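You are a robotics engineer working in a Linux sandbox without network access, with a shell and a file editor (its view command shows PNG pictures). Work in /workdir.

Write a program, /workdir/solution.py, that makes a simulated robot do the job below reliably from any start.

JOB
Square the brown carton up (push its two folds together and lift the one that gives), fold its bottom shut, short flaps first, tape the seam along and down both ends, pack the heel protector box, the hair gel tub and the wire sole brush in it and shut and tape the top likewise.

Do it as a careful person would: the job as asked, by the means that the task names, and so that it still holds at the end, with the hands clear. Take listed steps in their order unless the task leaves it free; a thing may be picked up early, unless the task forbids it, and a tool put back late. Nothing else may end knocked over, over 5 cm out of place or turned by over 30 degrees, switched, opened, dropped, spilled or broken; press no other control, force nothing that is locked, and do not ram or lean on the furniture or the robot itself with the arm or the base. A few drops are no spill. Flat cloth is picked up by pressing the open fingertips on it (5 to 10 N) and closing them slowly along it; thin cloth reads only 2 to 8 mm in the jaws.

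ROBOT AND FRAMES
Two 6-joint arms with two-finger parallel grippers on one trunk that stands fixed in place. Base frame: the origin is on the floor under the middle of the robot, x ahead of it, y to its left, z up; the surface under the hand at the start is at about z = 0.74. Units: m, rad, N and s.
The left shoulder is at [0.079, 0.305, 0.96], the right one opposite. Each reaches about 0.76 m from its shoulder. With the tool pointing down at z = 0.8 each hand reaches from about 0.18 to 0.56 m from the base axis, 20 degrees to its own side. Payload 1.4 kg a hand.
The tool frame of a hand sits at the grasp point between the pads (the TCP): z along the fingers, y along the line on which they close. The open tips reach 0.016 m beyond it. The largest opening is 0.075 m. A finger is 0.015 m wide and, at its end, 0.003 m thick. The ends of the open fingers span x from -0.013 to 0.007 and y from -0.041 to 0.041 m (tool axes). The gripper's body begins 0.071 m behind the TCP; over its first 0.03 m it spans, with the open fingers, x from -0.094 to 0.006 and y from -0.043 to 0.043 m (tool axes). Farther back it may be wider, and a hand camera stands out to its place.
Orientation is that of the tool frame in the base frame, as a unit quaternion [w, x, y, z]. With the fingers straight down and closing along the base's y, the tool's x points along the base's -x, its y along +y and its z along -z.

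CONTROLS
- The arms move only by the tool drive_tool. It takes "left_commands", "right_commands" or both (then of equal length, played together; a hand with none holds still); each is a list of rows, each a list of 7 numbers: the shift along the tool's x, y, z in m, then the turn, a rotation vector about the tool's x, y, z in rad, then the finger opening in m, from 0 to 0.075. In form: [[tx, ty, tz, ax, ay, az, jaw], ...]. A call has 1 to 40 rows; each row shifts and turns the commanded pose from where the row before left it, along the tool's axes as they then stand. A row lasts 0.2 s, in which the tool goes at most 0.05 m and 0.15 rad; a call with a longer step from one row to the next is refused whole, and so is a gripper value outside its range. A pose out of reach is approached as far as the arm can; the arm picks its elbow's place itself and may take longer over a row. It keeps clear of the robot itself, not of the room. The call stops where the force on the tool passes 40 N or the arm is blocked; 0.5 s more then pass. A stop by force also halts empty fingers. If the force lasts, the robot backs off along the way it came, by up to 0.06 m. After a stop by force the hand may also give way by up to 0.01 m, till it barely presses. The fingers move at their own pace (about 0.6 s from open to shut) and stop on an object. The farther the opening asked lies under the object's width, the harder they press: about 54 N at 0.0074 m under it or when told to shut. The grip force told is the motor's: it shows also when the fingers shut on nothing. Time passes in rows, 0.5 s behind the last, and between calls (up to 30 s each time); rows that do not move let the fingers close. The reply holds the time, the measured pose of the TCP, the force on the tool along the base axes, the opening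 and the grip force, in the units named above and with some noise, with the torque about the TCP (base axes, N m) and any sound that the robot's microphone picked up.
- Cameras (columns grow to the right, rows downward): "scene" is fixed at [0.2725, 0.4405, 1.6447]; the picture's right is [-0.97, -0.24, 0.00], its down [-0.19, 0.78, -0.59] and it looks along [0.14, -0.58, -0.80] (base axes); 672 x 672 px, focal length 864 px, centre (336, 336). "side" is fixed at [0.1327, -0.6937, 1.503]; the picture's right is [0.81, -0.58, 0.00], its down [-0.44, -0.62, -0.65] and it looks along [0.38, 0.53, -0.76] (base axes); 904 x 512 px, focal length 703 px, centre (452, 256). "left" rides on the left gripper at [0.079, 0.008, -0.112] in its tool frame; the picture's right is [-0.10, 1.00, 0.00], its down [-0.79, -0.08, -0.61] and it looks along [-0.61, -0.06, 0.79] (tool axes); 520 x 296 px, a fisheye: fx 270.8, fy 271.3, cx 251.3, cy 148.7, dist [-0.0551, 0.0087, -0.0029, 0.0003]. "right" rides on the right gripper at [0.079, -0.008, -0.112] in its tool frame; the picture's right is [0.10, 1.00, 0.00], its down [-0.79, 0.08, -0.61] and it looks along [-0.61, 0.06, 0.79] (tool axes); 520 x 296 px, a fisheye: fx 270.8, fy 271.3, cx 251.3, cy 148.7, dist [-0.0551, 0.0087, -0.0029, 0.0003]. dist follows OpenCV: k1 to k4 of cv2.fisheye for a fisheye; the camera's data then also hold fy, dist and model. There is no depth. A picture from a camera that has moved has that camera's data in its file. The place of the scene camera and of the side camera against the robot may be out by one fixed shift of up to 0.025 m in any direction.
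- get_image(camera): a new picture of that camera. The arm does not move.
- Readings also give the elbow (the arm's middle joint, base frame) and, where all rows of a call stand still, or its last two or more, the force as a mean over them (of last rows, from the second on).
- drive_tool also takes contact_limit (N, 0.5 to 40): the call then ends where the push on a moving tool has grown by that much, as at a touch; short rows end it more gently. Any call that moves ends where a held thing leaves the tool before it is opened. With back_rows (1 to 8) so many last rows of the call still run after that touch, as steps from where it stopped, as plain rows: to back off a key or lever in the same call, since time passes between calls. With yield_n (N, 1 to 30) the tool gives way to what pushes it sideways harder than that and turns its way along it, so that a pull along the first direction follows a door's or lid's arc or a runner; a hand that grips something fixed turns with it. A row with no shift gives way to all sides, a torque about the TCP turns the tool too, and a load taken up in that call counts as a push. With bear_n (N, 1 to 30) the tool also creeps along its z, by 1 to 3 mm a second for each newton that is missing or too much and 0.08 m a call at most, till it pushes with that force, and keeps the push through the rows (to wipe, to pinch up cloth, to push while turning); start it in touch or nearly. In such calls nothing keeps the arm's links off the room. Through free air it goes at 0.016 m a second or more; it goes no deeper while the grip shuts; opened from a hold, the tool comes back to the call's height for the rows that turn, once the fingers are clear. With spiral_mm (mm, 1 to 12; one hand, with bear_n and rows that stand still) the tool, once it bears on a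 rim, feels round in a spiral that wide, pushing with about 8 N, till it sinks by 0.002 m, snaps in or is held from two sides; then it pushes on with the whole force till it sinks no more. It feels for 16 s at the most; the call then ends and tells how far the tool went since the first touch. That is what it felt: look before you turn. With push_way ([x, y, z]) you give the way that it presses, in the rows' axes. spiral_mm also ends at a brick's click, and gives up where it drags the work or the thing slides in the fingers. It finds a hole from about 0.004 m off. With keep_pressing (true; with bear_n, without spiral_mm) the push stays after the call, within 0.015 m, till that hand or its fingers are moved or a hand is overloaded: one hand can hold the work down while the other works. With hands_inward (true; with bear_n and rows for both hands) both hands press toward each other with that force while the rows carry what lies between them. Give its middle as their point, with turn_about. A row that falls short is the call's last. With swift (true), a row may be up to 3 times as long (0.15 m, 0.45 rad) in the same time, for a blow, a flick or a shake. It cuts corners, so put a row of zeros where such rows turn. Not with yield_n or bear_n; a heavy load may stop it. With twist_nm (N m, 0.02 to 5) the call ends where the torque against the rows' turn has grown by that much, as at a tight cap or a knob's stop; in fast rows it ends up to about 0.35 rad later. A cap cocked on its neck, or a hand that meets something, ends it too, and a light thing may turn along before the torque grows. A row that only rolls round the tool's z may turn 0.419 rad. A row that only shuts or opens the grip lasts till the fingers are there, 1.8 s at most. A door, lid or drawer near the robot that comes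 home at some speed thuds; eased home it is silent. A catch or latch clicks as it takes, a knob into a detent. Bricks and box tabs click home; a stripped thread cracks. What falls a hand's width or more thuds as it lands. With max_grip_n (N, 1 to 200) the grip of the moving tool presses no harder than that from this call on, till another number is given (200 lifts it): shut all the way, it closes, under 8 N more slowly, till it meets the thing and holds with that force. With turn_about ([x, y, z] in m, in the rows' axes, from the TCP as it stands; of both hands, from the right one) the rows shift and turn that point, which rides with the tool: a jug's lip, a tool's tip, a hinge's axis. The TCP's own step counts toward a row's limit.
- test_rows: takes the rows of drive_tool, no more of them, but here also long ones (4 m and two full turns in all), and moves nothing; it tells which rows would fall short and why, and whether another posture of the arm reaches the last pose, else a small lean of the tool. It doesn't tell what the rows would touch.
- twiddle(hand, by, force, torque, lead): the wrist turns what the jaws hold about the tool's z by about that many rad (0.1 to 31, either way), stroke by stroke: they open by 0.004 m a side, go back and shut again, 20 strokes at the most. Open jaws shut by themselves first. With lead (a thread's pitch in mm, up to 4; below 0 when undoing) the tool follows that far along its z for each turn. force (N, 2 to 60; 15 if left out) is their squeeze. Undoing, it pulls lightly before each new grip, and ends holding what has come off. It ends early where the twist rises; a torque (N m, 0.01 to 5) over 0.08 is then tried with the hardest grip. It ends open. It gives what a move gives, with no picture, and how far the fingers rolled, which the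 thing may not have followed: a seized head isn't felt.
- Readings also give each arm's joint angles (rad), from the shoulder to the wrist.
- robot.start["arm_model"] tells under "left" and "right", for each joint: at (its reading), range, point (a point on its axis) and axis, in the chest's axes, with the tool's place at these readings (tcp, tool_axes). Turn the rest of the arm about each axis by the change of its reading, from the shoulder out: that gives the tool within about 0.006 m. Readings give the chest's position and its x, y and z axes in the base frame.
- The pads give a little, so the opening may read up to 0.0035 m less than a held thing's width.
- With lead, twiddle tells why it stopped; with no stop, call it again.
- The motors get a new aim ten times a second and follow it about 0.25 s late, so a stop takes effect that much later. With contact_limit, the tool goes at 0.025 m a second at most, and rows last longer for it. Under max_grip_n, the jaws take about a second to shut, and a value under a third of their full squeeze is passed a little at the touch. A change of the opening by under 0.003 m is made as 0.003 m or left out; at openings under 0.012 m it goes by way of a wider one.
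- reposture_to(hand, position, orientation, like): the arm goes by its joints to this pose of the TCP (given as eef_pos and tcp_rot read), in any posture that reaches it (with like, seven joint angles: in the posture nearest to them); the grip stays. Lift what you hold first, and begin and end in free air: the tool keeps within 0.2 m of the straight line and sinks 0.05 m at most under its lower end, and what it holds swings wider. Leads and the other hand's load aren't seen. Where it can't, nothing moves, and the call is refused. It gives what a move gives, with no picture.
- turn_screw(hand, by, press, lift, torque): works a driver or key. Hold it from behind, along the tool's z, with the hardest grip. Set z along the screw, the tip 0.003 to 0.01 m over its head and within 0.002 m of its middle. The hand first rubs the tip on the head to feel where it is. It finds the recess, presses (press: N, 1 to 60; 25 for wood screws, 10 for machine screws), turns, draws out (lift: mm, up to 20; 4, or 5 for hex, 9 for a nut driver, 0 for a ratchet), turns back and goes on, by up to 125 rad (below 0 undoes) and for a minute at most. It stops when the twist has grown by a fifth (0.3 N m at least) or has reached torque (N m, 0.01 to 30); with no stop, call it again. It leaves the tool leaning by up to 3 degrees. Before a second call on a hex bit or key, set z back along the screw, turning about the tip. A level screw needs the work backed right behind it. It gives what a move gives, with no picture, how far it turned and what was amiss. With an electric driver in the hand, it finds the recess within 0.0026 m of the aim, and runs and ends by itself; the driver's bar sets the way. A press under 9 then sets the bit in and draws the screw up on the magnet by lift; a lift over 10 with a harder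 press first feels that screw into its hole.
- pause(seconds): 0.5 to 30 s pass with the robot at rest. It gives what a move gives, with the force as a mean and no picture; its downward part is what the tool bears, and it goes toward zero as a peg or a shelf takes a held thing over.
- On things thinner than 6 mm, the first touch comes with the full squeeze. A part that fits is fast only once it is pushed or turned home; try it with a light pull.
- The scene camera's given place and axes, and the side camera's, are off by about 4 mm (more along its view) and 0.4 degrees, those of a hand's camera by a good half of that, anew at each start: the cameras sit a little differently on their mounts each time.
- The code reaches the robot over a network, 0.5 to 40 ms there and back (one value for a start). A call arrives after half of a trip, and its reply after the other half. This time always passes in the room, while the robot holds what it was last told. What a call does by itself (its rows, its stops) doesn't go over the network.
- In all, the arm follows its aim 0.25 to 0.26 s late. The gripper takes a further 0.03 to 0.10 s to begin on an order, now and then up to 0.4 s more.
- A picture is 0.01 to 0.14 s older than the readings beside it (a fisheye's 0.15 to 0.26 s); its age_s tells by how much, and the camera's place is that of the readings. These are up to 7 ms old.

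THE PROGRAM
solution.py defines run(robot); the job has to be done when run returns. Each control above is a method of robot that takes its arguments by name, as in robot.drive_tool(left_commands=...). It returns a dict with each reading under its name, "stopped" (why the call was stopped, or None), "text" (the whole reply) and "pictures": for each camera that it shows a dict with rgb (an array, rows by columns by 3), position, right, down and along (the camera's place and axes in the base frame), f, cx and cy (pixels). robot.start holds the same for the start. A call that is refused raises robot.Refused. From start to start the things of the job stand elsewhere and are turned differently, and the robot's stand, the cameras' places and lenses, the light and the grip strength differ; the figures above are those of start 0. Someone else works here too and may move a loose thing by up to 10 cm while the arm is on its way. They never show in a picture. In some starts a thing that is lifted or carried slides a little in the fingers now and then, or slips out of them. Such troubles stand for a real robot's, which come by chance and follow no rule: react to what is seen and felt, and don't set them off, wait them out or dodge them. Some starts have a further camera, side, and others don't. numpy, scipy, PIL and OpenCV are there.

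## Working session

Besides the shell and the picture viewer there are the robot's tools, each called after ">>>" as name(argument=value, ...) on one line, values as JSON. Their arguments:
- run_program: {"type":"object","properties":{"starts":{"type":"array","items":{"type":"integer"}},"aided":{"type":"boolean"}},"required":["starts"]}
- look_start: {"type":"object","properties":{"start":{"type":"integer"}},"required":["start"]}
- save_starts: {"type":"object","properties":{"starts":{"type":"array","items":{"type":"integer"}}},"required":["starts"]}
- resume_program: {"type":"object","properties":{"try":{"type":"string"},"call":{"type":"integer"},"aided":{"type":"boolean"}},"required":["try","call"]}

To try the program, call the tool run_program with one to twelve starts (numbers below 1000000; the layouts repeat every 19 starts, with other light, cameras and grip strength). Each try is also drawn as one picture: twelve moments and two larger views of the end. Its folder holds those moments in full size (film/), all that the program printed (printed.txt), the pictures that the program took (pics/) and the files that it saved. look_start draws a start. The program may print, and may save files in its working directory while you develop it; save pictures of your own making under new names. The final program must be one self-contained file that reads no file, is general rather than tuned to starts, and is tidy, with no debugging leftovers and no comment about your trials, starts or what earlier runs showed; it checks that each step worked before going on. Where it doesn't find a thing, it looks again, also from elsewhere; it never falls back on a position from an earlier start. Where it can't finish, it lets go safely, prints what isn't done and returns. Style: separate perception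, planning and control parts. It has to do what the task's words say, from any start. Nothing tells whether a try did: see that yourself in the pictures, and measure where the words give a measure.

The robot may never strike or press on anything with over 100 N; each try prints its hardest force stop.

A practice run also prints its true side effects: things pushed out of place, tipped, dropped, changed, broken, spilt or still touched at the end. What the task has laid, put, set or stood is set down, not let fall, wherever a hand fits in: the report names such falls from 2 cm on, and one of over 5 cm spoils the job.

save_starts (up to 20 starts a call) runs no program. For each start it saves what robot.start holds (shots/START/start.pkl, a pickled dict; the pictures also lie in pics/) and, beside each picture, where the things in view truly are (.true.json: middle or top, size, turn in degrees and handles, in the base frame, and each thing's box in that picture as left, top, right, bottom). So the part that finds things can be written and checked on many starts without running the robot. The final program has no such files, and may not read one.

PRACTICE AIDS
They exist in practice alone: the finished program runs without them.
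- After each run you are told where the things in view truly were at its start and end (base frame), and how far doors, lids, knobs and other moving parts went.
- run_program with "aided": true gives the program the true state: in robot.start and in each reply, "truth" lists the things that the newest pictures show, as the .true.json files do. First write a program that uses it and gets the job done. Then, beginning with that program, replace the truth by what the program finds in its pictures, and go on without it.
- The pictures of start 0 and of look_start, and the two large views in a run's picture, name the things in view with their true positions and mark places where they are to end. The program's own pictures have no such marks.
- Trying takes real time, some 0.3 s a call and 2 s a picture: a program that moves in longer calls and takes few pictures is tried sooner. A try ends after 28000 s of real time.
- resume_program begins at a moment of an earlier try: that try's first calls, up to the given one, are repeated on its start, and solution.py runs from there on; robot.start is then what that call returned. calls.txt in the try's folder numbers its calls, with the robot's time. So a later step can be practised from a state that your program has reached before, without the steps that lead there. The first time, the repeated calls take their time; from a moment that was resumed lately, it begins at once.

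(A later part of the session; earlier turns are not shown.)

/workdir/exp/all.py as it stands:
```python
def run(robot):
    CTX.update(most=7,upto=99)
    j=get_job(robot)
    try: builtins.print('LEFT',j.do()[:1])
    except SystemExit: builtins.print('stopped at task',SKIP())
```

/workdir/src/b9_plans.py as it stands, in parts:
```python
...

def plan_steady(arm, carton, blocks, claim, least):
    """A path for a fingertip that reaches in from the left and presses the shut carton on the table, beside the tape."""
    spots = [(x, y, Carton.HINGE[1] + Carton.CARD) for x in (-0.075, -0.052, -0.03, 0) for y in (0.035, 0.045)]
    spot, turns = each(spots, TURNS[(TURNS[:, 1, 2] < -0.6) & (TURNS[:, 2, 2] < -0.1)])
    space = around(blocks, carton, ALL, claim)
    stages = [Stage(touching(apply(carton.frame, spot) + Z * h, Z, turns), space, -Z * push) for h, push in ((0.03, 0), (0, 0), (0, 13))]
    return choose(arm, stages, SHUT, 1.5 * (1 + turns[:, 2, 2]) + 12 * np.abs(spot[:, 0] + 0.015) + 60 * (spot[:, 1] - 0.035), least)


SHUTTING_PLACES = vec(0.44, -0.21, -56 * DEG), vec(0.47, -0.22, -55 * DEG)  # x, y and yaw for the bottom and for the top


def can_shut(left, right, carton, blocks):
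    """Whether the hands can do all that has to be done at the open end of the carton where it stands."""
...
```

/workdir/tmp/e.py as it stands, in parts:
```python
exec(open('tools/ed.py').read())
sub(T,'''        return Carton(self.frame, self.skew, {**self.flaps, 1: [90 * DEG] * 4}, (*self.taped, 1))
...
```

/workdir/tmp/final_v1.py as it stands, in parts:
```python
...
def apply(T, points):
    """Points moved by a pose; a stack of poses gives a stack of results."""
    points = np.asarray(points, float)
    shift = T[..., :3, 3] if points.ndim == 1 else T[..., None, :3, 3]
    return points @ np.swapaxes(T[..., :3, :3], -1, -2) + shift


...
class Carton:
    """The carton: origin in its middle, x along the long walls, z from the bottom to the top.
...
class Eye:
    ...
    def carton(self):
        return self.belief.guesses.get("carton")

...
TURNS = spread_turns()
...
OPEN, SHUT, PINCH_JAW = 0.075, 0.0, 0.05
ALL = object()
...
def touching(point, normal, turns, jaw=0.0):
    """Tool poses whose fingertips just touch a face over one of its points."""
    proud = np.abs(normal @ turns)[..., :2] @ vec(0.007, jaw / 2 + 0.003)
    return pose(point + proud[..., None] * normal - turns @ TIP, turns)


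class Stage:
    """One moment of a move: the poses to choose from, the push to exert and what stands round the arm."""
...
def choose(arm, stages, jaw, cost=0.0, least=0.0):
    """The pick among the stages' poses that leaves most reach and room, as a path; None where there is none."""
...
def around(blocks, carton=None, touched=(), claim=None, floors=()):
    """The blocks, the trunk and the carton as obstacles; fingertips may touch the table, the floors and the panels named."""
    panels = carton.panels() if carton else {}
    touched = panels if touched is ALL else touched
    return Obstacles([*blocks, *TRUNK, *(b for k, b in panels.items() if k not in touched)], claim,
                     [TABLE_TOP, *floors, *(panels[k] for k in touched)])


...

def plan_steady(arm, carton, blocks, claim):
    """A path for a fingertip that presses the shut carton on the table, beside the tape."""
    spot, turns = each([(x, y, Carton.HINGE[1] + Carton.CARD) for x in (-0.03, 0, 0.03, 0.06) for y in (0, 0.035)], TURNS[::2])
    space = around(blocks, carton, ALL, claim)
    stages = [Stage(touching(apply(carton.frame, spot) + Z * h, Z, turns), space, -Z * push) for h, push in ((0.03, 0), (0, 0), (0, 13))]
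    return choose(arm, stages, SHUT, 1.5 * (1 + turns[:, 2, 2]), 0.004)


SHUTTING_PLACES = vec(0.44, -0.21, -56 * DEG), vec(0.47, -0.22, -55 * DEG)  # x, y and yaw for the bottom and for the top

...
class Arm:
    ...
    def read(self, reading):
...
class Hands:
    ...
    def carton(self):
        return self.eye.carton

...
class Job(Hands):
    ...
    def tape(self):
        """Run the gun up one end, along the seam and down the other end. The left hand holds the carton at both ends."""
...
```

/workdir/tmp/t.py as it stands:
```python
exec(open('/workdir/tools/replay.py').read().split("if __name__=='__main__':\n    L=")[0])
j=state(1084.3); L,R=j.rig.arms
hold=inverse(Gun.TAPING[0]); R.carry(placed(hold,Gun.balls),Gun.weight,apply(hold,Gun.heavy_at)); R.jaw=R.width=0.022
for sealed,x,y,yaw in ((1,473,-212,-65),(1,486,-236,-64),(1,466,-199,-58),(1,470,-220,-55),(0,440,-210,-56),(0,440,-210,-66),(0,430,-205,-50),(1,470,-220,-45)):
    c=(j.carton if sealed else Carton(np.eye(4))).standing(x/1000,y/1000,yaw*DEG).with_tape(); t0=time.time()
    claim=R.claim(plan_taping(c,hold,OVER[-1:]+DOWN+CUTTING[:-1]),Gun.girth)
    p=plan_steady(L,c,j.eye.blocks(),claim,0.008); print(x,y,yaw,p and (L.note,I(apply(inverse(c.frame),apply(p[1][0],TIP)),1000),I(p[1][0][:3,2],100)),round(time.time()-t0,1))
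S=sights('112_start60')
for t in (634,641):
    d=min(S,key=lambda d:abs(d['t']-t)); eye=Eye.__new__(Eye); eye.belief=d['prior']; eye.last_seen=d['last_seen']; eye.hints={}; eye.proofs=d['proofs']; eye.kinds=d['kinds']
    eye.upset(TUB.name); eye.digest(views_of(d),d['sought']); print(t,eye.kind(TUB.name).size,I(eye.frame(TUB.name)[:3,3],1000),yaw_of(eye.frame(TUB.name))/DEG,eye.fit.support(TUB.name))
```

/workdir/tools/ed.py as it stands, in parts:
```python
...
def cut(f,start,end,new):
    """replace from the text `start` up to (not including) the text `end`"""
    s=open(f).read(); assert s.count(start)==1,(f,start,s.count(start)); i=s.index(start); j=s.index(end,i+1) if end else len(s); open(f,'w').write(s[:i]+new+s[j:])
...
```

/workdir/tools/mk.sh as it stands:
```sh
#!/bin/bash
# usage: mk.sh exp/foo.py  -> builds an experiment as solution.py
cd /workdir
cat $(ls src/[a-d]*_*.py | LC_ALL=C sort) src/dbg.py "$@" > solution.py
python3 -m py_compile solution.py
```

```bash
cd /workdir && cat src/d0_hands.py; sed -n 1,60p src/b9_plans.py
```

```text
# =============================================================================
# Control: what all steps are made of
# =============================================================================

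# Each hand waits clear of the other one's work, with its camera toward the carton.
PARKS = {"left": pose((0.33, 0.3, 1.04), hand(-0.9, 0.6)), "right": pose((0.28, -0.55, 0.99), hand(0.35, 0.75))}
LOOKOUTS = vec((0.42, -0.2), (0.44, 0.14), (0.44, -0.55), (0.6, -0.6), (0.33, -0.65), (0.58, -0.1), (0.58, 0.2), (0.33, 0.2), (0.45, 0.42))


def part(paths, first, last=None):
    return {arm: path[first:last] for arm, path in paths.items()}


class Load:
    """A thing in a hand: its frame in the hand's, and the stages by which it was taken."""

    def __init__(self, kind, hold, path):
        self.kind, self.hold, self.path = kind, hold, path


class Hands:
    """Both arms, guided by the eye."""

    def __init__(self, rig, eye):
        self.rig, self.eye = rig, eye
        self.left, self.right = rig.arms
        self.loads, self.homes = {}, {}  # what each hand holds, and where each thing was first taken from

    @property
    def carton(self):
        return self.eye.carton

    def solids(self):
        return [TABLE_TOP, *TRUNK, *self.eye.blocks(), *(self.carton.blocks() if self.carton else ())]

    def waiting(self, arm):
        """The claim of the other arm while it waits."""
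        other = self.rig.other(arm)
        return other.claim([(PARKS[other.side], NO_FORCE)], OPEN)

    # ----- looking

    def park(self, *arms):
        for arm in arms or self.rig.arms:
            if gap(arm.aim, PARKS[arm.side])[0] > 0.015:
                self.rig.travel(arm, PARKS[arm.side], self.solids(), OPEN)

    def view(self, arm, target, sought=(), wall=None):
        """Look at a point with that hand's camera from close by, once the other hand is out of the way."""
        other = self.rig.other(arm)
        self.park(other)
        path = plan_lookout(arm, target, self.solids(), other.claim(), wall)
        self.rig.travel(arm, path[0][0] if path else PARKS[arm.side], self.solids(), OPEN)
        self.eye.look(sought=sought)

    def search(self, name, arm=None):
        """Look for a thing where it should be, and then from elsewhere. Returns whether it is clearly seen."""
        eye, spots = self.eye, [vec(*spot, TABLE) for spot in LOOKOUTS]
        first = eye.whereabouts(name)
        if first is not None:
            spots = [first] + sorted(spots, key=lambda spot: math.dist(spot, first))
        for spot in spots:
            self.view(arm or (self.left if spot[1] > -0.05 else self.right), spot, [name])
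            if eye.seen(name) and eye.sure(name):
                return True
            if eye.lost(name) and name != "carton":
                eye.drop(name, eye.forget(name)[:3, 3])
            arm = None
        return False

    def find(self, name, arm=None):
        """Search for a thing. Except for the carton, a faint sighting will do if there is no better one."""
        if not self.search(name, arm) and (name == "carton" or not self.eye.knows(name)):
            raise Trouble("the %s is not found" % name)

    def inspect(self, expected, arm):
        """See what a step has made of the carton."""
        self.eye.expect(expected)
        self.find("carton", arm)

    def glance(self, expected):
        """Look at the carton with the hands where they are."""
        self.eye.expect(expected)
        self.eye.look()

    # ----- getting to a thing

    def approach(self, paths, *jaws):
        """Bring the hands to the first stages of their paths."""
        if not paths or not all(paths.values()):
            raise OutOfReach("the hands cannot get there")
        for (arm, path), jaw in reversed(list(zip(paths.items(), jaws))):
            self.rig.travel(arm, path[0][0], self.solids(), jaw)
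        for arm in paths:
            self.rig.settle(arm)
        return paths

    def reach(self, name, plan, *jaws):
        """Approach the paths that plan() gives, look from there, and plan again if the thing is not where it was."""
        for _ in range(4):
            before, paths = self.eye.frame(name), self.approach(plan(), *jaws)
            self.eye.look([arm.side for arm in paths])
            if self.eye.lost(name):
                break
            moved = amiss(before, self.eye.frame(name))
            if moved < 0.015:
                return paths if moved < 0.004 else self.approach(plan(), *jaws)
        raise Trouble("the %s is not where it was" % name)

    def pinch(self, *arms):
        """Shut the fingers on flaps."""
        self.rig.follow({}, dict.fromkeys(arms, SHUT), max_grip_n=FULL_GRIP)
        if not all(0.0012 < arm.width < 0.006 for arm in arms):
            raise Trouble("the fingers missed a flap")

    # ----- taking and leaving

    def take(self, arm, kind, plan):
        """Grip a thing and lift it by the first three stages of the path that plan() gives; returns all of that path."""
        rig = self.rig
        self.park(rig.other(arm))
        path = self.reach(kind.name, lambda: {arm: plan()}, kind.jaw)[arm]
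        if self.eye.kind(kind.name) is not kind:
            raise Trouble("the %s lies in another way" % kind.name)
        rig.move(arm, path[1], speed=0.08)
        before = self.eye.frame(kind.name)
        self.eye.look([arm.side])
        if math.dist(before[:3, 3], self.eye.whereabouts(kind.name)) > 0.012:
            raise Trouble("the %s is not where it was" % kind.name)
        rig.settle(arm)
        rig.grip(arm, SHUT, max_grip_n=kind.squeeze)
        DBG('took', kind.name, arm.width)
        if abs(arm.width - kind.girth) > 0.008 + 0.005 * kind.fallen:
            self.eye.upset(kind.name)
            raise Trouble("the fingers missed the " + kind.name)
        self.homes.setdefault(kind.name, self.eye.frame(kind.name))
        self.loads[arm] = Load(kind, inverse(arm.pose) @ self.eye.forget(kind.name), path[:3])
        self.bear(arm)
        rig.move(arm, path[2], speed=0.08)
        self.bear(arm)
        return path

    def bear(self, arm, look=False):
        """Make sure that a hand still has its load, if need be see how that sits, and return it."""
        load = self.loads[arm]
        hold = self.eye.see_held(load.kind, arm, load.hold) if look else None
        if arm.width < load.kind.girth / 2:
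            raise Trouble("the %s has slipped out" % load.kind.name)
        if look: DBG('held', None if hold is None else (I((inverse(load.hold) @ hold)[:3, 3], 1000), I(rotvec((inverse(load.hold) @ hold)[:3, :3]) / DEG)))
        load.hold = load.hold if hold is None else hold
        arm.carry(placed(load.hold, load.kind.balls), load.kind.weight, apply(load.hold, load.kind.heavy_at))
        return load

    def release(self, arm, jaw):
        """Open the fingers and note where the load is left."""
        load = self.loads.pop(arm)
        arm.carry()
        self.eye.set_down(load.kind, arm.pose @ load.hold)
        self.rig.grip(arm, jaw)

    def put(self, arm, path=None):
        """Set the load down by the stages of taking it somewhere, or else where it came from."""
        rig, load = self.rig, self.bear(arm)
        back, there, lifted = path or load.path
        rig.travel(arm, lifted[0], self.solids(), speed=0.18)
        self.bear(arm)
        rig.settle(arm)
        rig.move(arm, there, speed=0.06)
        arm.carry()
        rig.move(arm, (there[0], -Z * 2), speed=0.06)
        rig.move(arm, there)
        self.release(arm, load.kind.jaw)
        rig.move(arm, back, speed=0.1)
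        self.eye.look([arm.side])

    def withdraw(self, arm):
        """Ease off and draw a hand out of what it was doing."""
        arm.relax()
        self.rig.move(arm, arm.pose, speed=0.1)
        if arm not in self.loads and arm.jaw < arm.width - 0.001:
            self.rig.grip(arm, arm.width + 0.016)
        path = plan_withdrawal(arm, Obstacles(self.solids(), self.rig.other(arm).claim()))
        if path:
            self.rig.move(arm, *path, speed=0.08)

    def let_go(self):
        """Put down what the hands hold and park them."""
        self.rig.rest(1.0)
        for arm, load in list(self.loads.items()):
            if arm.width < load.kind.girth / 2:
                self.eye.drop(self.loads.pop(arm).kind.name, arm.pose[:3, 3])
                arm.carry()
        for arm in self.rig.arms:
            if gap(arm.pose, PARKS[arm.side])[0] > 0.03:
                self.withdraw(arm)
        for arm in list(self.loads):
            self.park(self.rig.other(arm))
            self.put(arm)
        self.park()

    def achieve(self, done, step, tries):
        """Repeat a step till it is seen to have worked; after a mishap, let go and find the carton first."""
        upset = False
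        for tried in range(tries + 1):
            try:
                if upset:
                    self.let_go()
                    if self.carton:
                        self.inspect(self.carton, self.right)
                    SHOW('again')
                    MARK()
                if done():
                    return True
                upset = False
                if tried < tries:
                    step()
                    MARK()
            except Exception as trouble:  # a refused call or a fit that breaks down is a mishap, too
                print("A step did not work:", trouble)
                WHERE(trouble)
                upset = True
        return False


# =============================================================================
# Planning: how to hold the hand
# =============================================================================

def spread_turns():
    """Tool axes spread evenly over all ways in which the fingers point down or level."""
    out = []
    for slant in np.arange(0, 100, 9) * DEG:
        for heading in np.linspace(0, 2 * math.pi, max(1, round(36 * math.sin(slant))), endpoint=False):
            lean = rot(vec(math.sin(heading), -math.cos(heading), 0) * slant)
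            out += [lean @ hand(roll) for roll in np.arange(-180, 180, 15) * DEG]
    return np.array(out)


TURNS = spread_turns()
TIP = vec(-0.003, 0, 0.016)  # the middle of the ends of the fingers
CAMERA = vec(0.079, 0, -0.112)
OPEN, SHUT, PINCH_JAW = 0.075, 0.0, 0.05
ALL = object()


def turns_about(y, slants=np.arange(-90, 91, 5) * DEG):
    """Tool axes for fingers that close along a level line, either way round."""
    return np.concatenate([rot(np.outer(slants, y)) @ axes(-Z, y * sign) for sign in (1, -1)])


def touching(point, normal, turns, jaw=0.0):
    """Tool poses whose fingertips just touch a face over one of its points."""
    proud = np.abs(normal @ turns)[..., :2] @ vec(0.007, jaw / 2 + 0.003)
    return pose(point + proud[..., None] * normal - turns @ TIP, turns)


class Stage:
    """One moment of a move: the poses to choose from, the push to exert and what stands round the arm."""

    def __init__(self, poses, space, push=np.zeros(3)):
        self.poses, self.space, self.push = poses, space, push


def choose(arm, stages, jaw, cost=0.0, least=0.0):
    """The pick among the stages' poses that leaves most reach and room, as a path; None where there is none."""
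    margin = np.min([arm.kin.margin(s.poses) for s in stages], 0)
    able = np.flatnonzero((margin > 0.05) & np.isfinite(cost))
    if not len(able):
        return None
    margin = np.min([arm.margin(s.poses[able], s.push) for s in stages], 0)
    score = np.where(margin > 0.05, 3 * np.minimum(margin, 0.3), -np.inf) - np.broadcast_to(cost, len(stages[0].poses))[able]
    order = np.argsort(-score)[:2000]
    able, score, held = able[order], score[order], arm.held(jaw)
    room = np.concatenate([np.min([s.space.room(arm.body, held, *arm.give(s.poses[batch], s.push)) for s in stages], 0)
                           for batch in np.array_split(able, 1 + len(able) // 100)])
    score = np.where(room >= least, score + 75 * np.minimum(room, 0.02), -np.inf)
    best = int(score.argmax())
    arm.note = (round(float(margin[order][best]), 2), round(float(room[best]), 4), round(float(room.max()), 4))
    return [(s.poses[able[best]], s.push) for s in stages] if np.isfinite(score[best]) else None


def around(blocks, carton=None, touched=(), claim=None, floors=()):
```

```bash
cd /workdir && cat tools/ed.py && python3 - <<'EOF'
exec(open('tools/ed.py').read())
cut(P,'def plan_steady(','SHUTTING_PLACES =','''def plan_steady(arm, carton, blocks, claim, least):
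    """A path for a fingertip that reaches in from the left and presses the shut carton on the table, beside the tape."""
    turns, space = TURNS[(TURNS[:, 1, 2] < -0.6) & (TURNS[:, 2, 2] < -0.1)], around(blocks, carton, ALL, claim)

    def plan(x, y):
        spot = apply(carton.frame, (x, y, Carton.HINGE[1] + Carton.CARD))
        stages = [Stage(touching(spot + Z * h, Z, turns), space, -Z * push) for h, push in ((0.03, 0), (0, 0), (0, 13))]
        return choose(arm, stages, SHUT, 1.5 * (1 + turns[:, 2, 2]), least)

    return next(filter(None, (plan(x, y) for x, y in ((-0.02, 0.035), (-0.05, 0.035), (-0.06, 0.048), (-0.08, 0.04)))), None)


''')
EOF
tools/mk.sh exp/all.py; sed -i '/^S=sights/,$d' tmp/t.py; python3 tmp/t.py; git -C /workdir log --oneline 2>/dev/null | head -3; grep -n "def plan_steady" -A12 tmp/final_v1.py
```

```text
import re
def sub(f,a,b,n=1):
    s=open(f).read(); assert s.count(a)>=1,(f,a); assert n!=1 or s.count(a)==1,(f,a,s.count(a)); open(f,'w').write(s.replace(a,b))
def cut(f,start,end,new):
    """replace from the text `start` up to (not including) the text `end`"""
    s=open(f).read(); assert s.count(start)==1,(f,start,s.count(start)); i=s.index(start); j=s.index(end,i+1) if end else len(s); open(f,'w').write(s[:i]+new+s[j:])
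H='src/d0_hands.py'; C,P,S,T,EYE,SP='src/c_control.py','src/b9_plans.py','src/d1_steps.py','src/b1_things.py','src/b4_eye.py','src/b8_space.py'
473 -212 -65 ((0.43, 0.0142, 0.0142), '(-60 48 59)', '(-9 -95 -31)') 3.1
486 -236 -64 ((0.46, 0.0145, 0.0145), '(-60 48 59)', '(-9 -95 -31)') 2.1
466 -199 -58 ((0.46, 0.0185, 0.0185), '(-20 35 59)', '(-9 -95 -31)') 0.9
470 -220 -55 ((0.49, 0.0203, 0.0203), '(-20 35 59)', '(-9 -95 -31)') 0.8
440 -210 -56 ((0.51, 0.0196, 0.0196), '(-20 35 59)', '(-9 -95 -31)') 0.7
440 -210 -66 ((0.45, 0.0131, 0.0134), '(-60 48 59)', '(-9 -95 -31)') 3.0
430 -205 -50 ((0.44, 0.0242, 0.0266), '(-20 35 58)', '(-17 -87 -45)') 1.2
470 -220 -45 ((0.4, 0.0227, 0.0254), '(-20 35 57)', '(-0 -89 -45)') 1.1
1802:def plan_steady(arm, carton, blocks, claim):
1803-    """A path for a fingertip that presses the shut carton on the table, beside the tape."""
1804-    spot, turns = each([(x, y, Carton.HINGE[1] + Carton.CARD) for x in (-0.03, 0, 0.03, 0.06) for y in (0, 0.035)], TURNS[::2])
1805-    space = around(blocks, carton, ALL, claim)
1806-    stages = [Stage(touching(apply(carton.frame, spot) + Z * h, Z, turns), space, -Z * push) for h, push in ((0.03, 0), (0, 0), (0, 13))]
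1807-    return choose(arm, stages, SHUT, 1.5 * (1 + turns[:, 2, 2]), 0.004)
1808-
1809-
1810-SHUTTING_PLACES = vec(0.44, -0.21, -56 * DEG), vec(0.47, -0.22, -55 * DEG)  # x, y and yaw for the bottom and for the top
1811-
1812-
1813-def can_shut(left, right, carton, blocks):
1814-    """Whether the hands can do all that has to be done at the open end of the carton where it stands."""
```

>>> run_program(starts=[96,97,99,100,103,104], aided=false)

```text
start 96: the program ran to its end; ended at 1332 s after 1041 calls; force stops 0; side effects: tape gun is still touched; picture: runs/113_start96/film.png
truly, at the start (base frame, m): brown carton middle [0.39, -0.066, 0.742], turned -110.0 degrees; heel protector box middle [0.443, 0.249, 0.764], turned 46.0 degrees; brown carton inside top [0.351, -0.052, 0.808], turned -110.0 degrees; hair gel tub middle [0.344, 0.259, 0.766], turned 43.0 degrees; wire sole brush middle [0.319, 0.343, 0.761], turned 40.0 degrees; brown carton front bottom flap middle [0.314, -0.039, 0.742], turned to 0.0 degrees (shut 90.0, open 0.0); brown carton left bottom flap middle [0.329, -0.007, 0.748], turned to 0.0 degrees (shut 90.0, open 0.0); goods board middle [0.375, 0.284, 0.744], turned 43.0 degrees; brown carton back bottom flap middle [0.27, -0.161, 0.75], turned to 0.0 degrees (shut 90.0, open 0.0); brown carton left wall middle [0.402, -0.033, 0.748], turned to 2.0 degrees (shut 90.0, open 0.0); brown carton right bottom flap middle [0.261, -0.195, 0.744], turned to -0.0 degrees (shut 90.0, open 0.0); brown carton back wall middle [0.346, -0.189, 0.75], turned to 178.0 degrees (shut 90.0, open 0.0); brown carton right wall middle [0.334, -0.222, 0.744], turned to 2.0 degrees (shut 90.0, open 0.0); brown carton left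 top flap middle [0.475, -0.06, 0.748], turned to 0.0 degrees (shut 90.0, open 0.0); brown carton front top flap middle [0.467, -0.094, 0.742], turned to 0.0 degrees (shut 90.0, open 0.0); brown carton back top flap middle [0.423, -0.216, 0.75], turned to 0.0 degrees (shut 90.0, open 0.0)
truly, at the end (base frame, m): brown carton middle [0.236, 0.066, 0.854], turned -42.0 degrees; heel protector box middle [0.457, 0.262, 0.764], turned 36.0 degrees; brown carton inside top [0.28, 0.116, 0.896], turned -42.0 degrees; hair gel tub middle [0.381, 0.258, 0.766], turned 27.0 degrees; wire sole brush middle [0.352, 0.377, 0.761], turned 31.0 degrees; red tape gun middle [0.397, -0.657, 0.801], turned 24.0 degrees; brown carton back bottom flap middle [0.303, 0.141, 0.903], turned to 87.9 degrees (shut 90.0, open 0.0); brown carton left bottom flap middle [0.229, 0.161, 0.898], turned to 89.6 degrees (shut 90.0, open 0.0); brown carton back wall middle [0.325, 0.165, 0.854], turned to 90.3 degrees (shut 90.0, open 0.0); brown carton left wall middle [0.204, 0.183, 0.854], turned to 89.7 degrees (shut 90.0, open 0.0); brown carton front bottom flap middle [0.258, 0.091, 0.903], turned to 89.2 degrees (shut 90.0, open 0.0); brown carton right bottom flap middle [0.332, 0.07, 0.898], turned to 89.6 degrees (shut 90.0, open 0.0); brown carton back top flap middle [0.325, 0.165, 0.773], turned to 0.9 degrees (shut 90.0, open 0.0); goods board middle [0.398, 0.309, 0.744], turned 33.0 degrees; brown carton right wall middle [0.357, 0.048, 0.854], turned to 89.7 degrees (shut 90.0, open 0.0); brown carton left top flap middle [0.205, 0.183, 0.777], turned to 0.5 degrees (shut 90.0, open 0.0)
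truly, parts that move: brown carton front bottom flap turns from 90 (shut) to 0 (open) degrees: 0 at the start, -0.7 to 90.4 on the way, 89.2 at the end; brown carton left bottom flap turns from 90 (shut) to 0 (open) degrees: 0 at the start, -23.4 to 158.5 on the way, 89.6 at the end; brown carton back bottom flap turns from 90 (shut) to 0 (open) degrees: 0 at the start, -19 to 90.4 on the way, 87.9 at the end; brown carton left wall turns from 90 (shut) to 0 (open) degrees: 2 at the start, 2 to 135 on the way, 89.7 at the end; brown carton right bottom flap turns from 90 (shut) to 0 (open) degrees: -0 at the start, -1.7 to 99 on the way, 89.6 at the end; brown carton back wall turns from 90 (shut) to 0 (open) degrees: 178 at the start, 45 to 178 on the way, 90.3 at the end; brown carton right wall turns from 90 (shut) to 0 (open) degrees: 2 at the start, 2 to 135 on the way, 89.7 at the end; brown carton left top flap turns from 90 (shut) to 0 (open) degrees: 0 at the start, 0 to 0.6 on the way, 0.5 at the end
stopped at task 3

start 97: the program ran to its end; ended at 958 s after 758 calls; force stops 0; side effects: none; picture: runs/113_start97/film.png
truly, at the start (base frame, m): brown carton middle [0.501, -0.06, 0.742], turned -72.0 degrees; heel protector box middle [0.501, 0.189, 0.764], turned -93.0 degrees; brown carton inside top [0.461, -0.073, 0.808], turned -72.0 degrees; hair gel tub middle [0.582, 0.246, 0.766], turned -96.0 degrees; wire sole brush middle [0.656, 0.198, 0.761], turned -99.0 degrees; brown carton front bottom flap middle [0.424, -0.086, 0.742], turned to 0.0 degrees (shut 90.0, open 0.0); brown carton left bottom flap middle [0.417, -0.051, 0.748], turned to 0.0 degrees (shut 90.0, open 0.0); brown carton back bottom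 flap middle [0.464, -0.209, 0.75], turned to 0.0 degrees (shut 90.0, open 0.0); brown carton right bottom flap middle [0.479, -0.241, 0.744], turned to -0.0 degrees (shut 90.0, open 0.0); brown carton left wall middle [0.491, -0.027, 0.748], turned to 2.0 degrees (shut 90.0, open 0.0); goods board middle [0.575, 0.207, 0.744], turned -96.0 degrees; brown carton back wall middle [0.542, -0.184, 0.75], turned to 178.0 degrees (shut 90.0, open 0.0); brown carton right wall middle [0.553, -0.217, 0.744], turned to 2.0 degrees (shut 90.0, open 0.0); brown carton left top flap middle [0.564, -0.003, 0.748], turned to 0.0 degrees (shut 90.0, open 0.0); brown carton front top flap middle [0.579, -0.035, 0.742], turned to 0.0 degrees (shut 90.0, open 0.0); brown carton back top flap middle [0.619, -0.159, 0.75], turned to 0.0 degrees (shut 90.0, open 0.0)
truly, at the end (base frame, m): brown carton middle [0.545, -0.203, 0.791], turned -55.0 degrees; heel protector box middle [0.478, -0.237, 0.762], turned -57.0 degrees; brown carton inside top [0.49, -0.241, 0.748], turned -55.0 degrees; hair gel tub middle [0.515, -0.3, 0.766], turned -166.0 degrees; wire sole brush middle [0.693, 0.191, 0.758], turned -100.0 degrees; brown carton left top flap middle [0.431, -0.158, 0.868], turned to 0.0 degrees (shut 90.0, open 0.0); brown carton left wall middle [0.432, -0.158, 0.79], turned to 89.7 degrees (shut 90.0, open 0.0); brown carton back top flap middle [0.435, -0.28, 0.871], turned to 0.2 degrees (shut 90.0, open 0.0); brown carton front top flap middle [0.547, -0.202, 0.872], turned to -6.5 degrees (shut 90.0, open 0.0); brown carton left bottom flap middle [0.451, -0.185, 0.746], turned to 89.6 degrees (shut 90.0, open 0.0); brown carton back wall middle [0.435, -0.28, 0.79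], turned to 90.3 degrees (shut 90.0, open 0.0); red tape gun middle [0.393, -0.657, 0.769], turned 23.0 degrees; brown carton back bottom flap middle [0.463, -0.261, 0.742], turned to 89.6 degrees (shut 90.0, open 0.0); brown carton front bottom flap middle [0.518, -0.222, 0.742], turned to 89.9 degrees (shut 90.0, open 0.0); brown carton right top flap middle [0.548, -0.326, 0.868], turned to -1.2 degrees (shut 90.0, open 0.0); brown carton right wall middle [0.548, -0.325, 0.79], turned to 89.7 degrees (shut 90.0, open 0.0)
truly, parts that move: brown carton front bottom flap turns from 90 (shut) to 0 (open) degrees: 0 at the start, 0 to 90.3 on the way, 89.9 at the end; brown carton left bottom flap turns from 90 (shut) to 0 (open) degrees: 0 at the start, -23.3 to 158.5 on the way, 89.6 at the end; brown carton back bottom flap turns from 90 (shut) to 0 (open) degrees: 0 at the start, -19.5 to 90.4 on the way, 89.6 at the end; brown carton right bottom flap turns from 90 (shut) to 0 (open) degrees: -0 at the start, -1.9 to 101 on the way, 89.6 at the end; brown carton left wall turns from 90 (shut) to 0 (open) degrees: 2 at the start, 2 to 134.6 on the way, 89.7 at the end; brown carton back wall turns from 90 (shut) to 0 (open) degrees: 178 at the start, 45.4 to 178 on the way, 90.3 at the end; brown carton right wall turns from 90 (shut) to 0 (open) degrees: 2 at the start, 2 to 134.6 on the way, 89.7 at the end; brown carton left top flap turns from 90 (shut) to 0 (open) degrees: 0 at the start, 0 to 0 on the way, 0 at the end
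stopped at task 7

start 99: the program ran to its end; ended at 987 s after 877 calls; force stops 0; side effects: none; picture: runs/113_start99/film.png
truly, at the start (base frame, m): brown carton middle [0.368, -0.26, 0.742], turned 12.0 degrees; heel protector box middle [0.325, 0.152, 0.764], turned -167.0 degrees; brown carton inside top [0.377, -0.301, 0.808], turned 12.0 degrees; hair gel tub middle [0.402, 0.089, 0.766], turned -170.0 degrees; wire sole brush middle [0.377, 0.004, 0.761], turned -173.0 degrees; brown carton left bottom flap middle [0.35, -0.343, 0.748], turned to 0.0 degrees (shut 90.0, open 0.0); brown carton front bottom flap middle [0.385, -0.339, 0.742], turned to 0.0 degrees (shut 90.0, open 0.0); brown carton left wall middle [0.334, -0.267, 0.748], turned to 2.0 degrees (shut 90.0, open 0.0); goods board middle [0.362, 0.085, 0.744], turned -170.0 degrees; brown carton left top flap middle [0.318, -0.191, 0.748], turned to 0.0 degrees (shut 90.0, open 0.0); brown carton front top flap middle [0.351, -0.18, 0.742], turned to 0.0 degrees (shut 90.0, open 0.0); brown carton back bottom flap middle [0.512, -0.312, 0.75], turned to 0.0 degrees (shut 90.0, open 0.0); brown carton back wall middle [0.495, -0.233, 0.75], turned to 178.0 degrees (shut 90.0, open 0.0); brown carton right bottom flap middle [0.546, -0.301, 0.744], turned to -0.0 degrees (shut 90.0, open 0.0); brown carton back top flap middle [0.478, -0.153, 0.75], turned to 0.0 degrees (shut 90.0, open 0.0); red tape gun middle [0.459, -0.564, 0.769], turned -11.0 degrees
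truly, at the end (base frame, m): brown carton middle [0.531, -0.179, 0.79], turned -56.0 degrees; red tape gun middle [0.464, -0.563, 0.769], turned -11.0 degrees; goods board middle [0.362, 0.085, 0.744], turned -170.0 degrees; brown carton back wall middle [0.421, -0.254, 0.79], turned to 90.3 degrees (shut 90.0, open 0.0); brown carton back top flap middle [0.448, -0.236, 0.838], turned to 90.2 degrees (shut 90.0, open 0.0); brown carton right top flap middle [0.515, -0.273, 0.834], turned to 89.8 degrees (shut 90.0, open 0.0); brown carton right wall middle [0.533, -0.301, 0.79], turned to 89.7 degrees (shut 90.0, open 0.0); brown carton front top flap middle [0.504, -0.197, 0.838], turned to 90.2 degrees (shut 90.0, open 0.0); brown carton left top flap middle [0.438, -0.16, 0.834], turned to 89.8 degrees (shut 90.0, open 0.0)
truly, parts that move: brown carton left bottom flap turns from 90 (shut) to 0 (open) degrees: 0 at the start, -21.2 to 160.7 on the way, 89.6 at the end; brown carton front bottom flap turns from 90 (shut) to 0 (open) degrees: 0 at the start, -1.3 to 90.4 on the way, 89.6 at the end; brown carton left wall turns from 90 (shut) to 0 (open) degrees: 2 at the start, 2 to 135 on the way, 89.7 at the end; brown carton left top flap turns from 90 (shut) to 0 (open) degrees: 0 at the start, -24 to 156.5 on the way, 89.8 at the end; brown carton front top flap turns from 90 (shut) to 0 (open) degrees: 0 at the start, -18.1 to 90.2 on the way, 90.2 at the end; brown carton back bottom flap turns from 90 (shut) to 0 (open) degrees: 0 at the start, -20.7 to 90.4 on the way, 89.9 at the end; brown carton back wall turns from 90 (shut) to 0 (open) degrees: 178 at the start, 45 to 178 on the way, 90.3 at the end; brown carton right bottom flap turns from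 90 (shut) to 0 (open) degrees: -0 at the start, -6.6 to 100.2 on the way, 89.6 at the end
LEFT []

start 100: the program ran to its end; ended at 1051 s after 910 calls; force stops 0; side effects: none; picture: runs/113_start100/film.png
truly, at the start (base frame, m): brown carton middle [0.323, -0.197, 0.742], turned -102.0 degrees; heel protector box middle [0.298, 0.101, 0.764], turned -85.0 degrees; brown carton inside top [0.282, -0.189, 0.808], turned -102.0 degrees; hair gel tub middle [0.371, 0.169, 0.766], turned -88.0 degrees; wire sole brush middle [0.451, 0.132, 0.761], turned -91.0 degrees; brown carton left bottom flap middle [0.254, -0.147, 0.748], turned to 0.0 degrees (shut 90.0, open 0.0); brown carton left wall middle [0.33, -0.163, 0.748], turned to 2.0 degrees (shut 90.0, open 0.0); brown carton front bottom flap middle [0.244, -0.181, 0.742], turned to 0.0 degrees (shut 90.0, open 0.0); goods board middle [0.369, 0.129, 0.744], turned -88.0 degrees; brown carton left top flap middle [0.406, -0.178, 0.748], turned to 0.0 degrees (shut 90.0, open 0.0); brown carton front top flap middle [0.403, -0.213, 0.742], turned to 0.0 degrees (shut 90.0, open 0.0); brown carton back bottom flap middle [0.218, -0.308, 0.75], turned to 0.0 degrees (shut 90.0, open 0.0); brown carton back wall middle [0.297, -0.324, 0.75], turned to 178.0 degrees (shut 90.0, open 0.0); brown carton back top flap middle [0.377, -0.341, 0.75], turned to 0.0 degrees (shut 90.0, open 0.0); brown carton right bottom flap middle [0.215, -0.343, 0.744], turned to -0.0 degrees (shut 90.0, open 0.0); brown carton right wall middle [0.29, -0.359, 0.744], turned to 2.0 degrees (shut 90.0, open 0.0)
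truly, at the end (base frame, m): brown carton middle [0.526, -0.174, 0.79], turned -55.0 degrees; red tape gun middle [0.419, -0.514, 0.769], turned -14.0 degrees; goods board middle [0.369, 0.129, 0.744], turned -88.0 degrees; brown carton back wall middle [0.417, -0.252, 0.79], turned to 90.3 degrees (shut 90.0, open 0.0); brown carton back top flap middle [0.444, -0.233, 0.838], turned to 90.0 degrees (shut 90.0, open 0.0); brown carton right top flap middle [0.511, -0.269, 0.834], turned to 89.6 degrees (shut 90.0, open 0.0); brown carton right wall middle [0.53, -0.296, 0.79], turned to 89.7 degrees (shut 90.0, open 0.0); brown carton front top flap middle [0.499, -0.193, 0.838], turned to 90.0 degrees (shut 90.0, open 0.0); brown carton left top flap middle [0.432, -0.157, 0.834], turned to 89.6 degrees (shut 90.0, open 0.0)
truly, parts that move: brown carton left bottom flap turns from 90 (shut) to 0 (open) degrees: 0 at the start, -23.3 to 158.1 on the way, 89.6 at the end; brown carton left wall turns from 90 (shut) to 0 (open) degrees: 2 at the start, 2 to 135 on the way, 89.7 at the end; brown carton front bottom flap turns from 90 (shut) to 0 (open) degrees: 0 at the start, -0.4 to 90.4 on the way, 89.7 at the end; brown carton left top flap turns from 90 (shut) to 0 (open) degrees: 0 at the start, -23.6 to 158 on the way, 89.6 at the end; brown carton front top flap turns from 90 (shut) to 0 (open) degrees: 0 at the start, -14.5 to 90 on the way, 90 at the end; brown carton back bottom flap turns from 90 (shut) to 0 (open) degrees: 0 at the start, -19.8 to 90.4 on the way, 89.9 at the end; brown carton back wall turns from 90 (shut) to 0 (open) degrees: 178 at the start, 45 to 178 on the way, 90.3 at the end; brown carton back top flap turns from 90 (shut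) to 0 (open) degrees: 0 at the start, -0.7 to 90.1 on the way, 90 at the end
LEFT []

start 103: the program ran to its end; ended at 1044 s after 931 calls; force stops 0; side effects: none; picture: runs/113_start103/film.png
truly, at the start (base frame, m): brown carton middle [0.475, -0.103, 0.742], turned -110.0 degrees; heel protector box middle [0.516, 0.125, 0.764], turned 3.0 degrees; brown carton inside top [0.436, -0.089, 0.808], turned -110.0 degrees; hair gel tub middle [0.452, 0.201, 0.766], turned 0.0 degrees; wire sole brush middle [0.492, 0.28, 0.761], turned -3.0 degrees; brown carton front bottom flap middle [0.399, -0.075, 0.742], turned to 0.0 degrees (shut 90.0, open 0.0); brown carton back bottom flap middle [0.355, -0.198, 0.75], turned to 0.0 degrees (shut 90.0, open 0.0); brown carton left bottom flap middle [0.414, -0.044, 0.748], turned to 0.0 degrees (shut 90.0, open 0.0); brown carton right bottom flap middle [0.347, -0.232, 0.744], turned to -0.0 degrees (shut 90.0, open 0.0); brown carton left wall middle [0.487, -0.07, 0.748], turned to 2.0 degrees (shut 90.0, open 0.0); brown carton back wall middle [0.432, -0.225, 0.75], turned to 178.0 degrees (shut 90.0, open 0.0); brown carton right wall middle [0.42, -0.258, 0.744], turned to 2.0 degrees (shut 90.0, open 0.0); brown carton left top flap middle [0.56, -0.096, 0.748], turned to 0.0 degrees (shut 90.0, open 0.0); brown carton front top flap middle [0.552, -0.13, 0.742], turned to 0.0 degrees (shut 90.0, open 0.0); brown carton back top flap middle [0.508, -0.252, 0.75], turned to 0.0 degrees (shut 90.0, open 0.0); brown carton right top flap middle [0.493, -0.284, 0.744], turned to -0.0 degrees (shut 90.0, open 0.0)
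truly, at the end (base frame, m): brown carton middle [0.525, -0.167, 0.79], turned -54.0 degrees; red tape gun middle [0.492, -0.48, 0.769], turned -24.0 degrees; goods board middle [0.492, 0.198, 0.744], turned 0.0 degrees; brown carton back wall middle [0.417, -0.246, 0.79], turned to 90.2 degrees (shut 90.0, open 0.0); brown carton back top flap middle [0.443, -0.226, 0.838], turned to 90.1 degrees (shut 90.0, open 0.0); brown carton right top flap middle [0.511, -0.262, 0.834], turned to 89.8 degrees (shut 90.0, open 0.0); brown carton right wall middle [0.53, -0.289, 0.79], turned to 89.8 degrees (shut 90.0, open 0.0); brown carton front top flap middle [0.498, -0.186, 0.838], turned to 90.1 degrees (shut 90.0, open 0.0)
truly, parts that move: brown carton front bottom flap turns from 90 (shut) to 0 (open) degrees: 0 at the start, -0.3 to 90.4 on the way, 89.9 at the end; brown carton back bottom flap turns from 90 (shut) to 0 (open) degrees: 0 at the start, -20 to 90.4 on the way, 90 at the end; brown carton left bottom flap turns from 90 (shut) to 0 (open) degrees: 0 at the start, -23.2 to 155.8 on the way, 89.6 at the end; brown carton right bottom flap turns from 90 (shut) to 0 (open) degrees: -0 at the start, -3.1 to 102 on the way, 89.6 at the end; brown carton left wall turns from 90 (shut) to 0 (open) degrees: 2 at the start, 2 to 135 on the way, 89.8 at the end; brown carton back wall turns from 90 (shut) to 0 (open) degrees: 178 at the start, 45 to 178 on the way, 90.2 at the end; brown carton right wall turns from 90 (shut) to 0 (open) degrees: 2 at the start, 2 to 135 on the way, 89.8 at the end; brown carton left top flap turns from 90 (shut) to 0 (open) degrees: 0 at the start, -23.5 to 156.6 on the way, 89.8 at the end
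LEFT []

start 104: the program ran to its end; ended at 1063 s after 933 calls; force stops 1, the hardest at 40 N; side effects: none; picture: runs/113_start104/film.png
truly, at the start (base frame, m): brown carton middle [0.45, -0.177, 0.742], turned -119.0 degrees; heel protector box middle [0.491, 0.165, 0.764], turned 99.0 degrees; brown carton inside top [0.413, -0.157, 0.808], turned -119.0 degrees; hair gel tub middle [0.423, 0.093, 0.766], turned 96.0 degrees; wire sole brush middle [0.34, 0.125, 0.761], turned 93.0 degrees; brown carton back bottom flap middle [0.317, -0.252, 0.75], turned to 0.0 degrees (shut 90.0, open 0.0); brown carton back wall middle [0.388, -0.291, 0.75], turned to 178.0 degrees (shut 90.0, open 0.0); brown carton right bottom flap middle [0.303, -0.285, 0.744], turned to -0.0 degrees (shut 90.0, open 0.0); brown carton right wall middle [0.371, -0.322, 0.744], turned to 2.0 degrees (shut 90.0, open 0.0); brown carton front bottom flap middle [0.379, -0.138, 0.742], turned to 0.0 degrees (shut 90.0, open 0.0); brown carton back top flap middle [0.46, -0.33, 0.75], turned to 0.0 degrees (shut 90.0, open 0.0); brown carton left bottom flap middle [0.399, -0.109, 0.748], turned to 0.0 degrees (shut 90.0, open 0.0); brown carton right top flap middle [0.439, -0.359, 0.744], turned to -0.0 degrees (shut 90.0, open 0.0); brown carton left wall middle [0.467, -0.147, 0.748], turned to 2.0 degrees (shut 90.0, open 0.0); brown carton front top flap middle [0.522, -0.216, 0.742], turned to 0.0 degrees (shut 90.0, open 0.0); brown carton left top flap middle [0.535, -0.184, 0.748], turned to 0.0 degrees (shut 90.0, open 0.0)
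truly, at the end (base frame, m): brown carton middle [0.524, -0.174, 0.79], turned -54.0 degrees; red tape gun middle [0.464, -0.533, 0.769], turned 11.0 degrees; goods board middle [0.422, 0.133, 0.744], turned 96.0 degrees; brown carton back wall middle [0.416, -0.253, 0.79], turned to 90.6 degrees (shut 90.0, open 0.0); brown carton back top flap middle [0.443, -0.234, 0.838], turned to 90.0 degrees (shut 90.0, open 0.0); brown carton right wall middle [0.53, -0.297, 0.79], turned to 89.4 degrees (shut 90.0, open 0.0); brown carton front top flap middle [0.497, -0.194, 0.838], turned to 90.1 degrees (shut 90.0, open 0.0); brown carton left top flap middle [0.43, -0.158, 0.834], turned to 89.7 degrees (shut 90.0, open 0.0)
truly, parts that move: brown carton back bottom flap turns from 90 (shut) to 0 (open) degrees: 0 at the start, -22 to 90.4 on the way, 90 at the end; brown carton back wall turns from 90 (shut) to 0 (open) degrees: 178 at the start, 45 to 178 on the way, 90.6 at the end; brown carton right bottom flap turns from 90 (shut) to 0 (open) degrees: -0 at the start, -4 to 100 on the way, 89.6 at the end; brown carton right wall turns from 90 (shut) to 0 (open) degrees: 2 at the start, 2 to 135 on the way, 89.4 at the end; brown carton front bottom flap turns from 90 (shut) to 0 (open) degrees: 0 at the start, -1.3 to 90.4 on the way, 89.9 at the end; brown carton back top flap turns from 90 (shut) to 0 (open) degrees: 0 at the start, -0.6 to 90.1 on the way, 90 at the end; brown carton left bottom flap turns from 90 (shut) to 0 (open) degrees: 0 at the start, -23.4 to 156.9 on the way, 89.6 at the end; brown carton right top flap turns from 90 (shut) to 0 (open) degrees: -0 at the start, -3.2 to 100.5 on the way, 89.7 at the end
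LEFT []
```

```bash
cd /workdir; for s in 96 97 99 100 103 104; do echo == $s; grep "did not work\|@t\|elsewhere\|BUG" runs/113_start$s/dev.txt | cut -c1-200; done
```

```text
== 96
  <the right forearm leant on something, up to 10 N>  <right hand out of reach, approached as far as the arm can: row 1 (row 1: the arm would meet the robot's body; short by 0.004 m and 0.017 rad) | t
   @t703.4 shut>tape>draw_gun>creep>_logged>follow 
A step did not work: out of reach
   @t867.0 shut>tape>draw_gun>creep>_logged>follow 
   @t917.0 shut>tape the carton cannot be taped where it stands
   @t954.8 shut>tape the carton cannot be taped where it stands
   @t1005.3 shut>tape the left hand has no room beside the gun
   @t1067.5 shut>tape the left hand has no room beside the gun
A step did not work: out of reach
   @t1239.8 shut>tape>draw_gun>creep>_logged>follow 
   @t1331.9 shut>tape the left hand has no room beside the gun
== 97
A step did not work: the fingers missed the wire sole brush
   @t741.1 pack>relay>take 
<t761.9 c593>    @t761.9 pack>relay>first_plan no hand can take the wire sole brush
<t792.9 c620>    @t792.9 pack>relay>first_plan no hand can take the wire sole brush
The carton has to stand elsewhere: no hand can take the wire sole brush
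<t825.5 c648>    @t825.5 pack>relay>first_plan no hand can take the wire sole brush
The carton has to stand elsewhere: no hand can take the wire sole brush
<t858.9 c675>    @t858.9 pack>relay>first_plan no hand can take the wire sole brush
The carton has to stand elsewhere: no hand can take the wire sole brush
<t893.6 c704>    @t893.6 pack>relay>first_plan no hand can take the wire sole brush
The carton has to stand elsewhere: no hand can take the wire sole brush
<t926.0 c731>    @t926.0 pack>relay>first_plan no hand can take the wire sole brush
The carton has to stand elsewhere: no hand can take the wire sole brush
<t957.7 c758>    @t957.7 pack>relay>first_plan no hand can take the wire sole brush
== 99
== 100
A step did not work: stopped in row 1 (right hand): the held thing left the tool; the commanded pose is now the measured one
   @t517.4 pack>stow>reach>approach>travel>move>_logged>follow 
A step did not work: stopped in row 10 (right hand): the held thing left the tool; the commanded pose is now the measured one
   @t560.6 pack>stow>reach>approach>travel>move>_logged>follow 
== 103
A step did not work: the heel protector box is not where it was
   @t526.7 pack>relay>take 
== 104
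<t96.4 c82> A step did not work: stopped in row 4 (right hand): the force on the tool passed its limit at 40 N (the readings are from after the stop); the commanded pose is now the measured one
   @t107.7 square_up>squeeze>_logged>follow 
```

View /workdir/runs/113_start96/film.png

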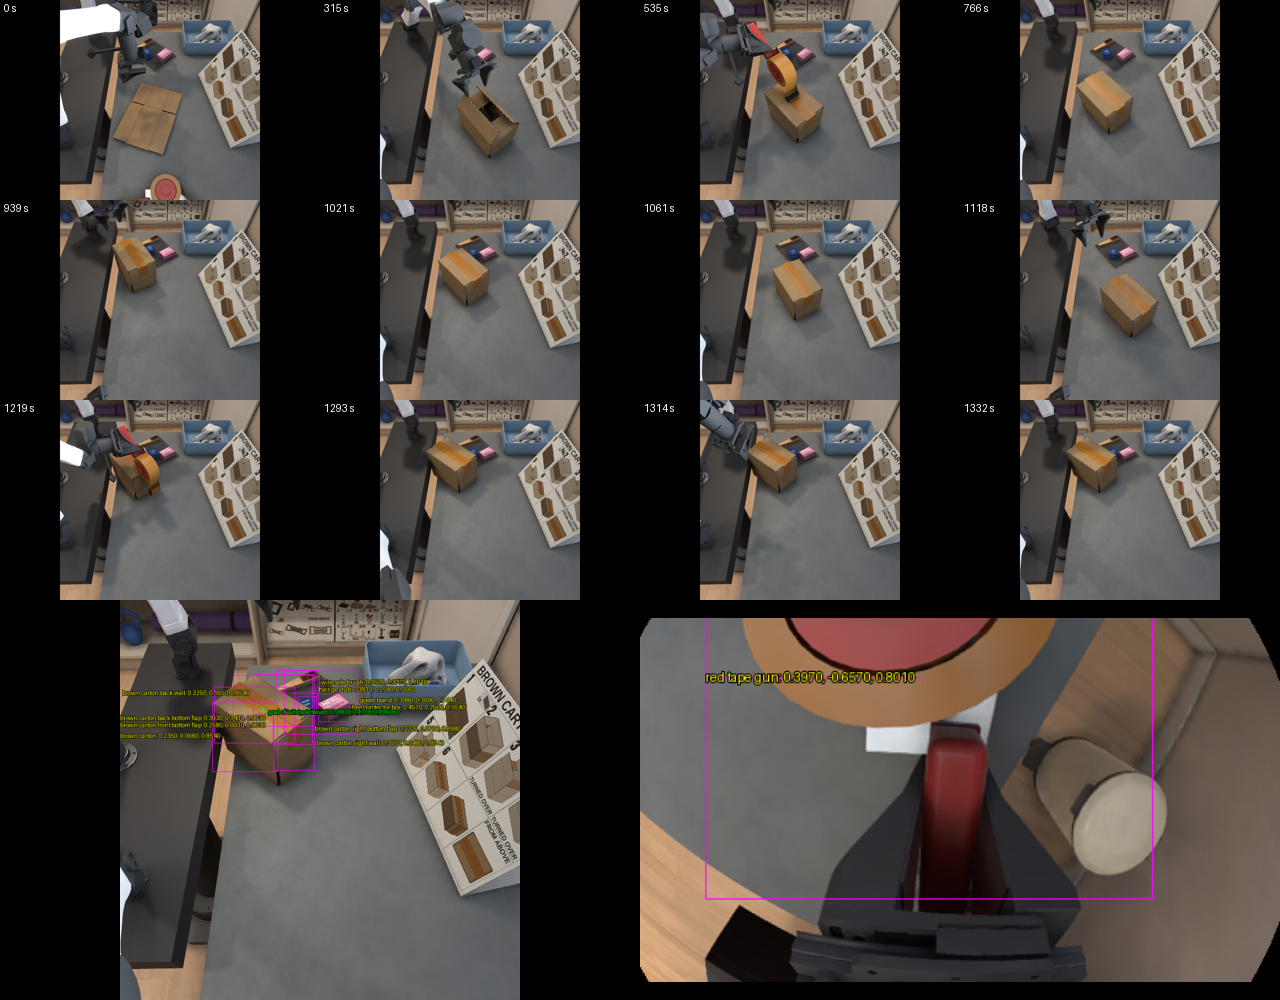

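```bash
cd /workdir && awk '/<t3[0-9][0-9]\./,0' runs/113_start96/dev.txt | cut -c1-230 | head -150
```

```text
(no output)
```

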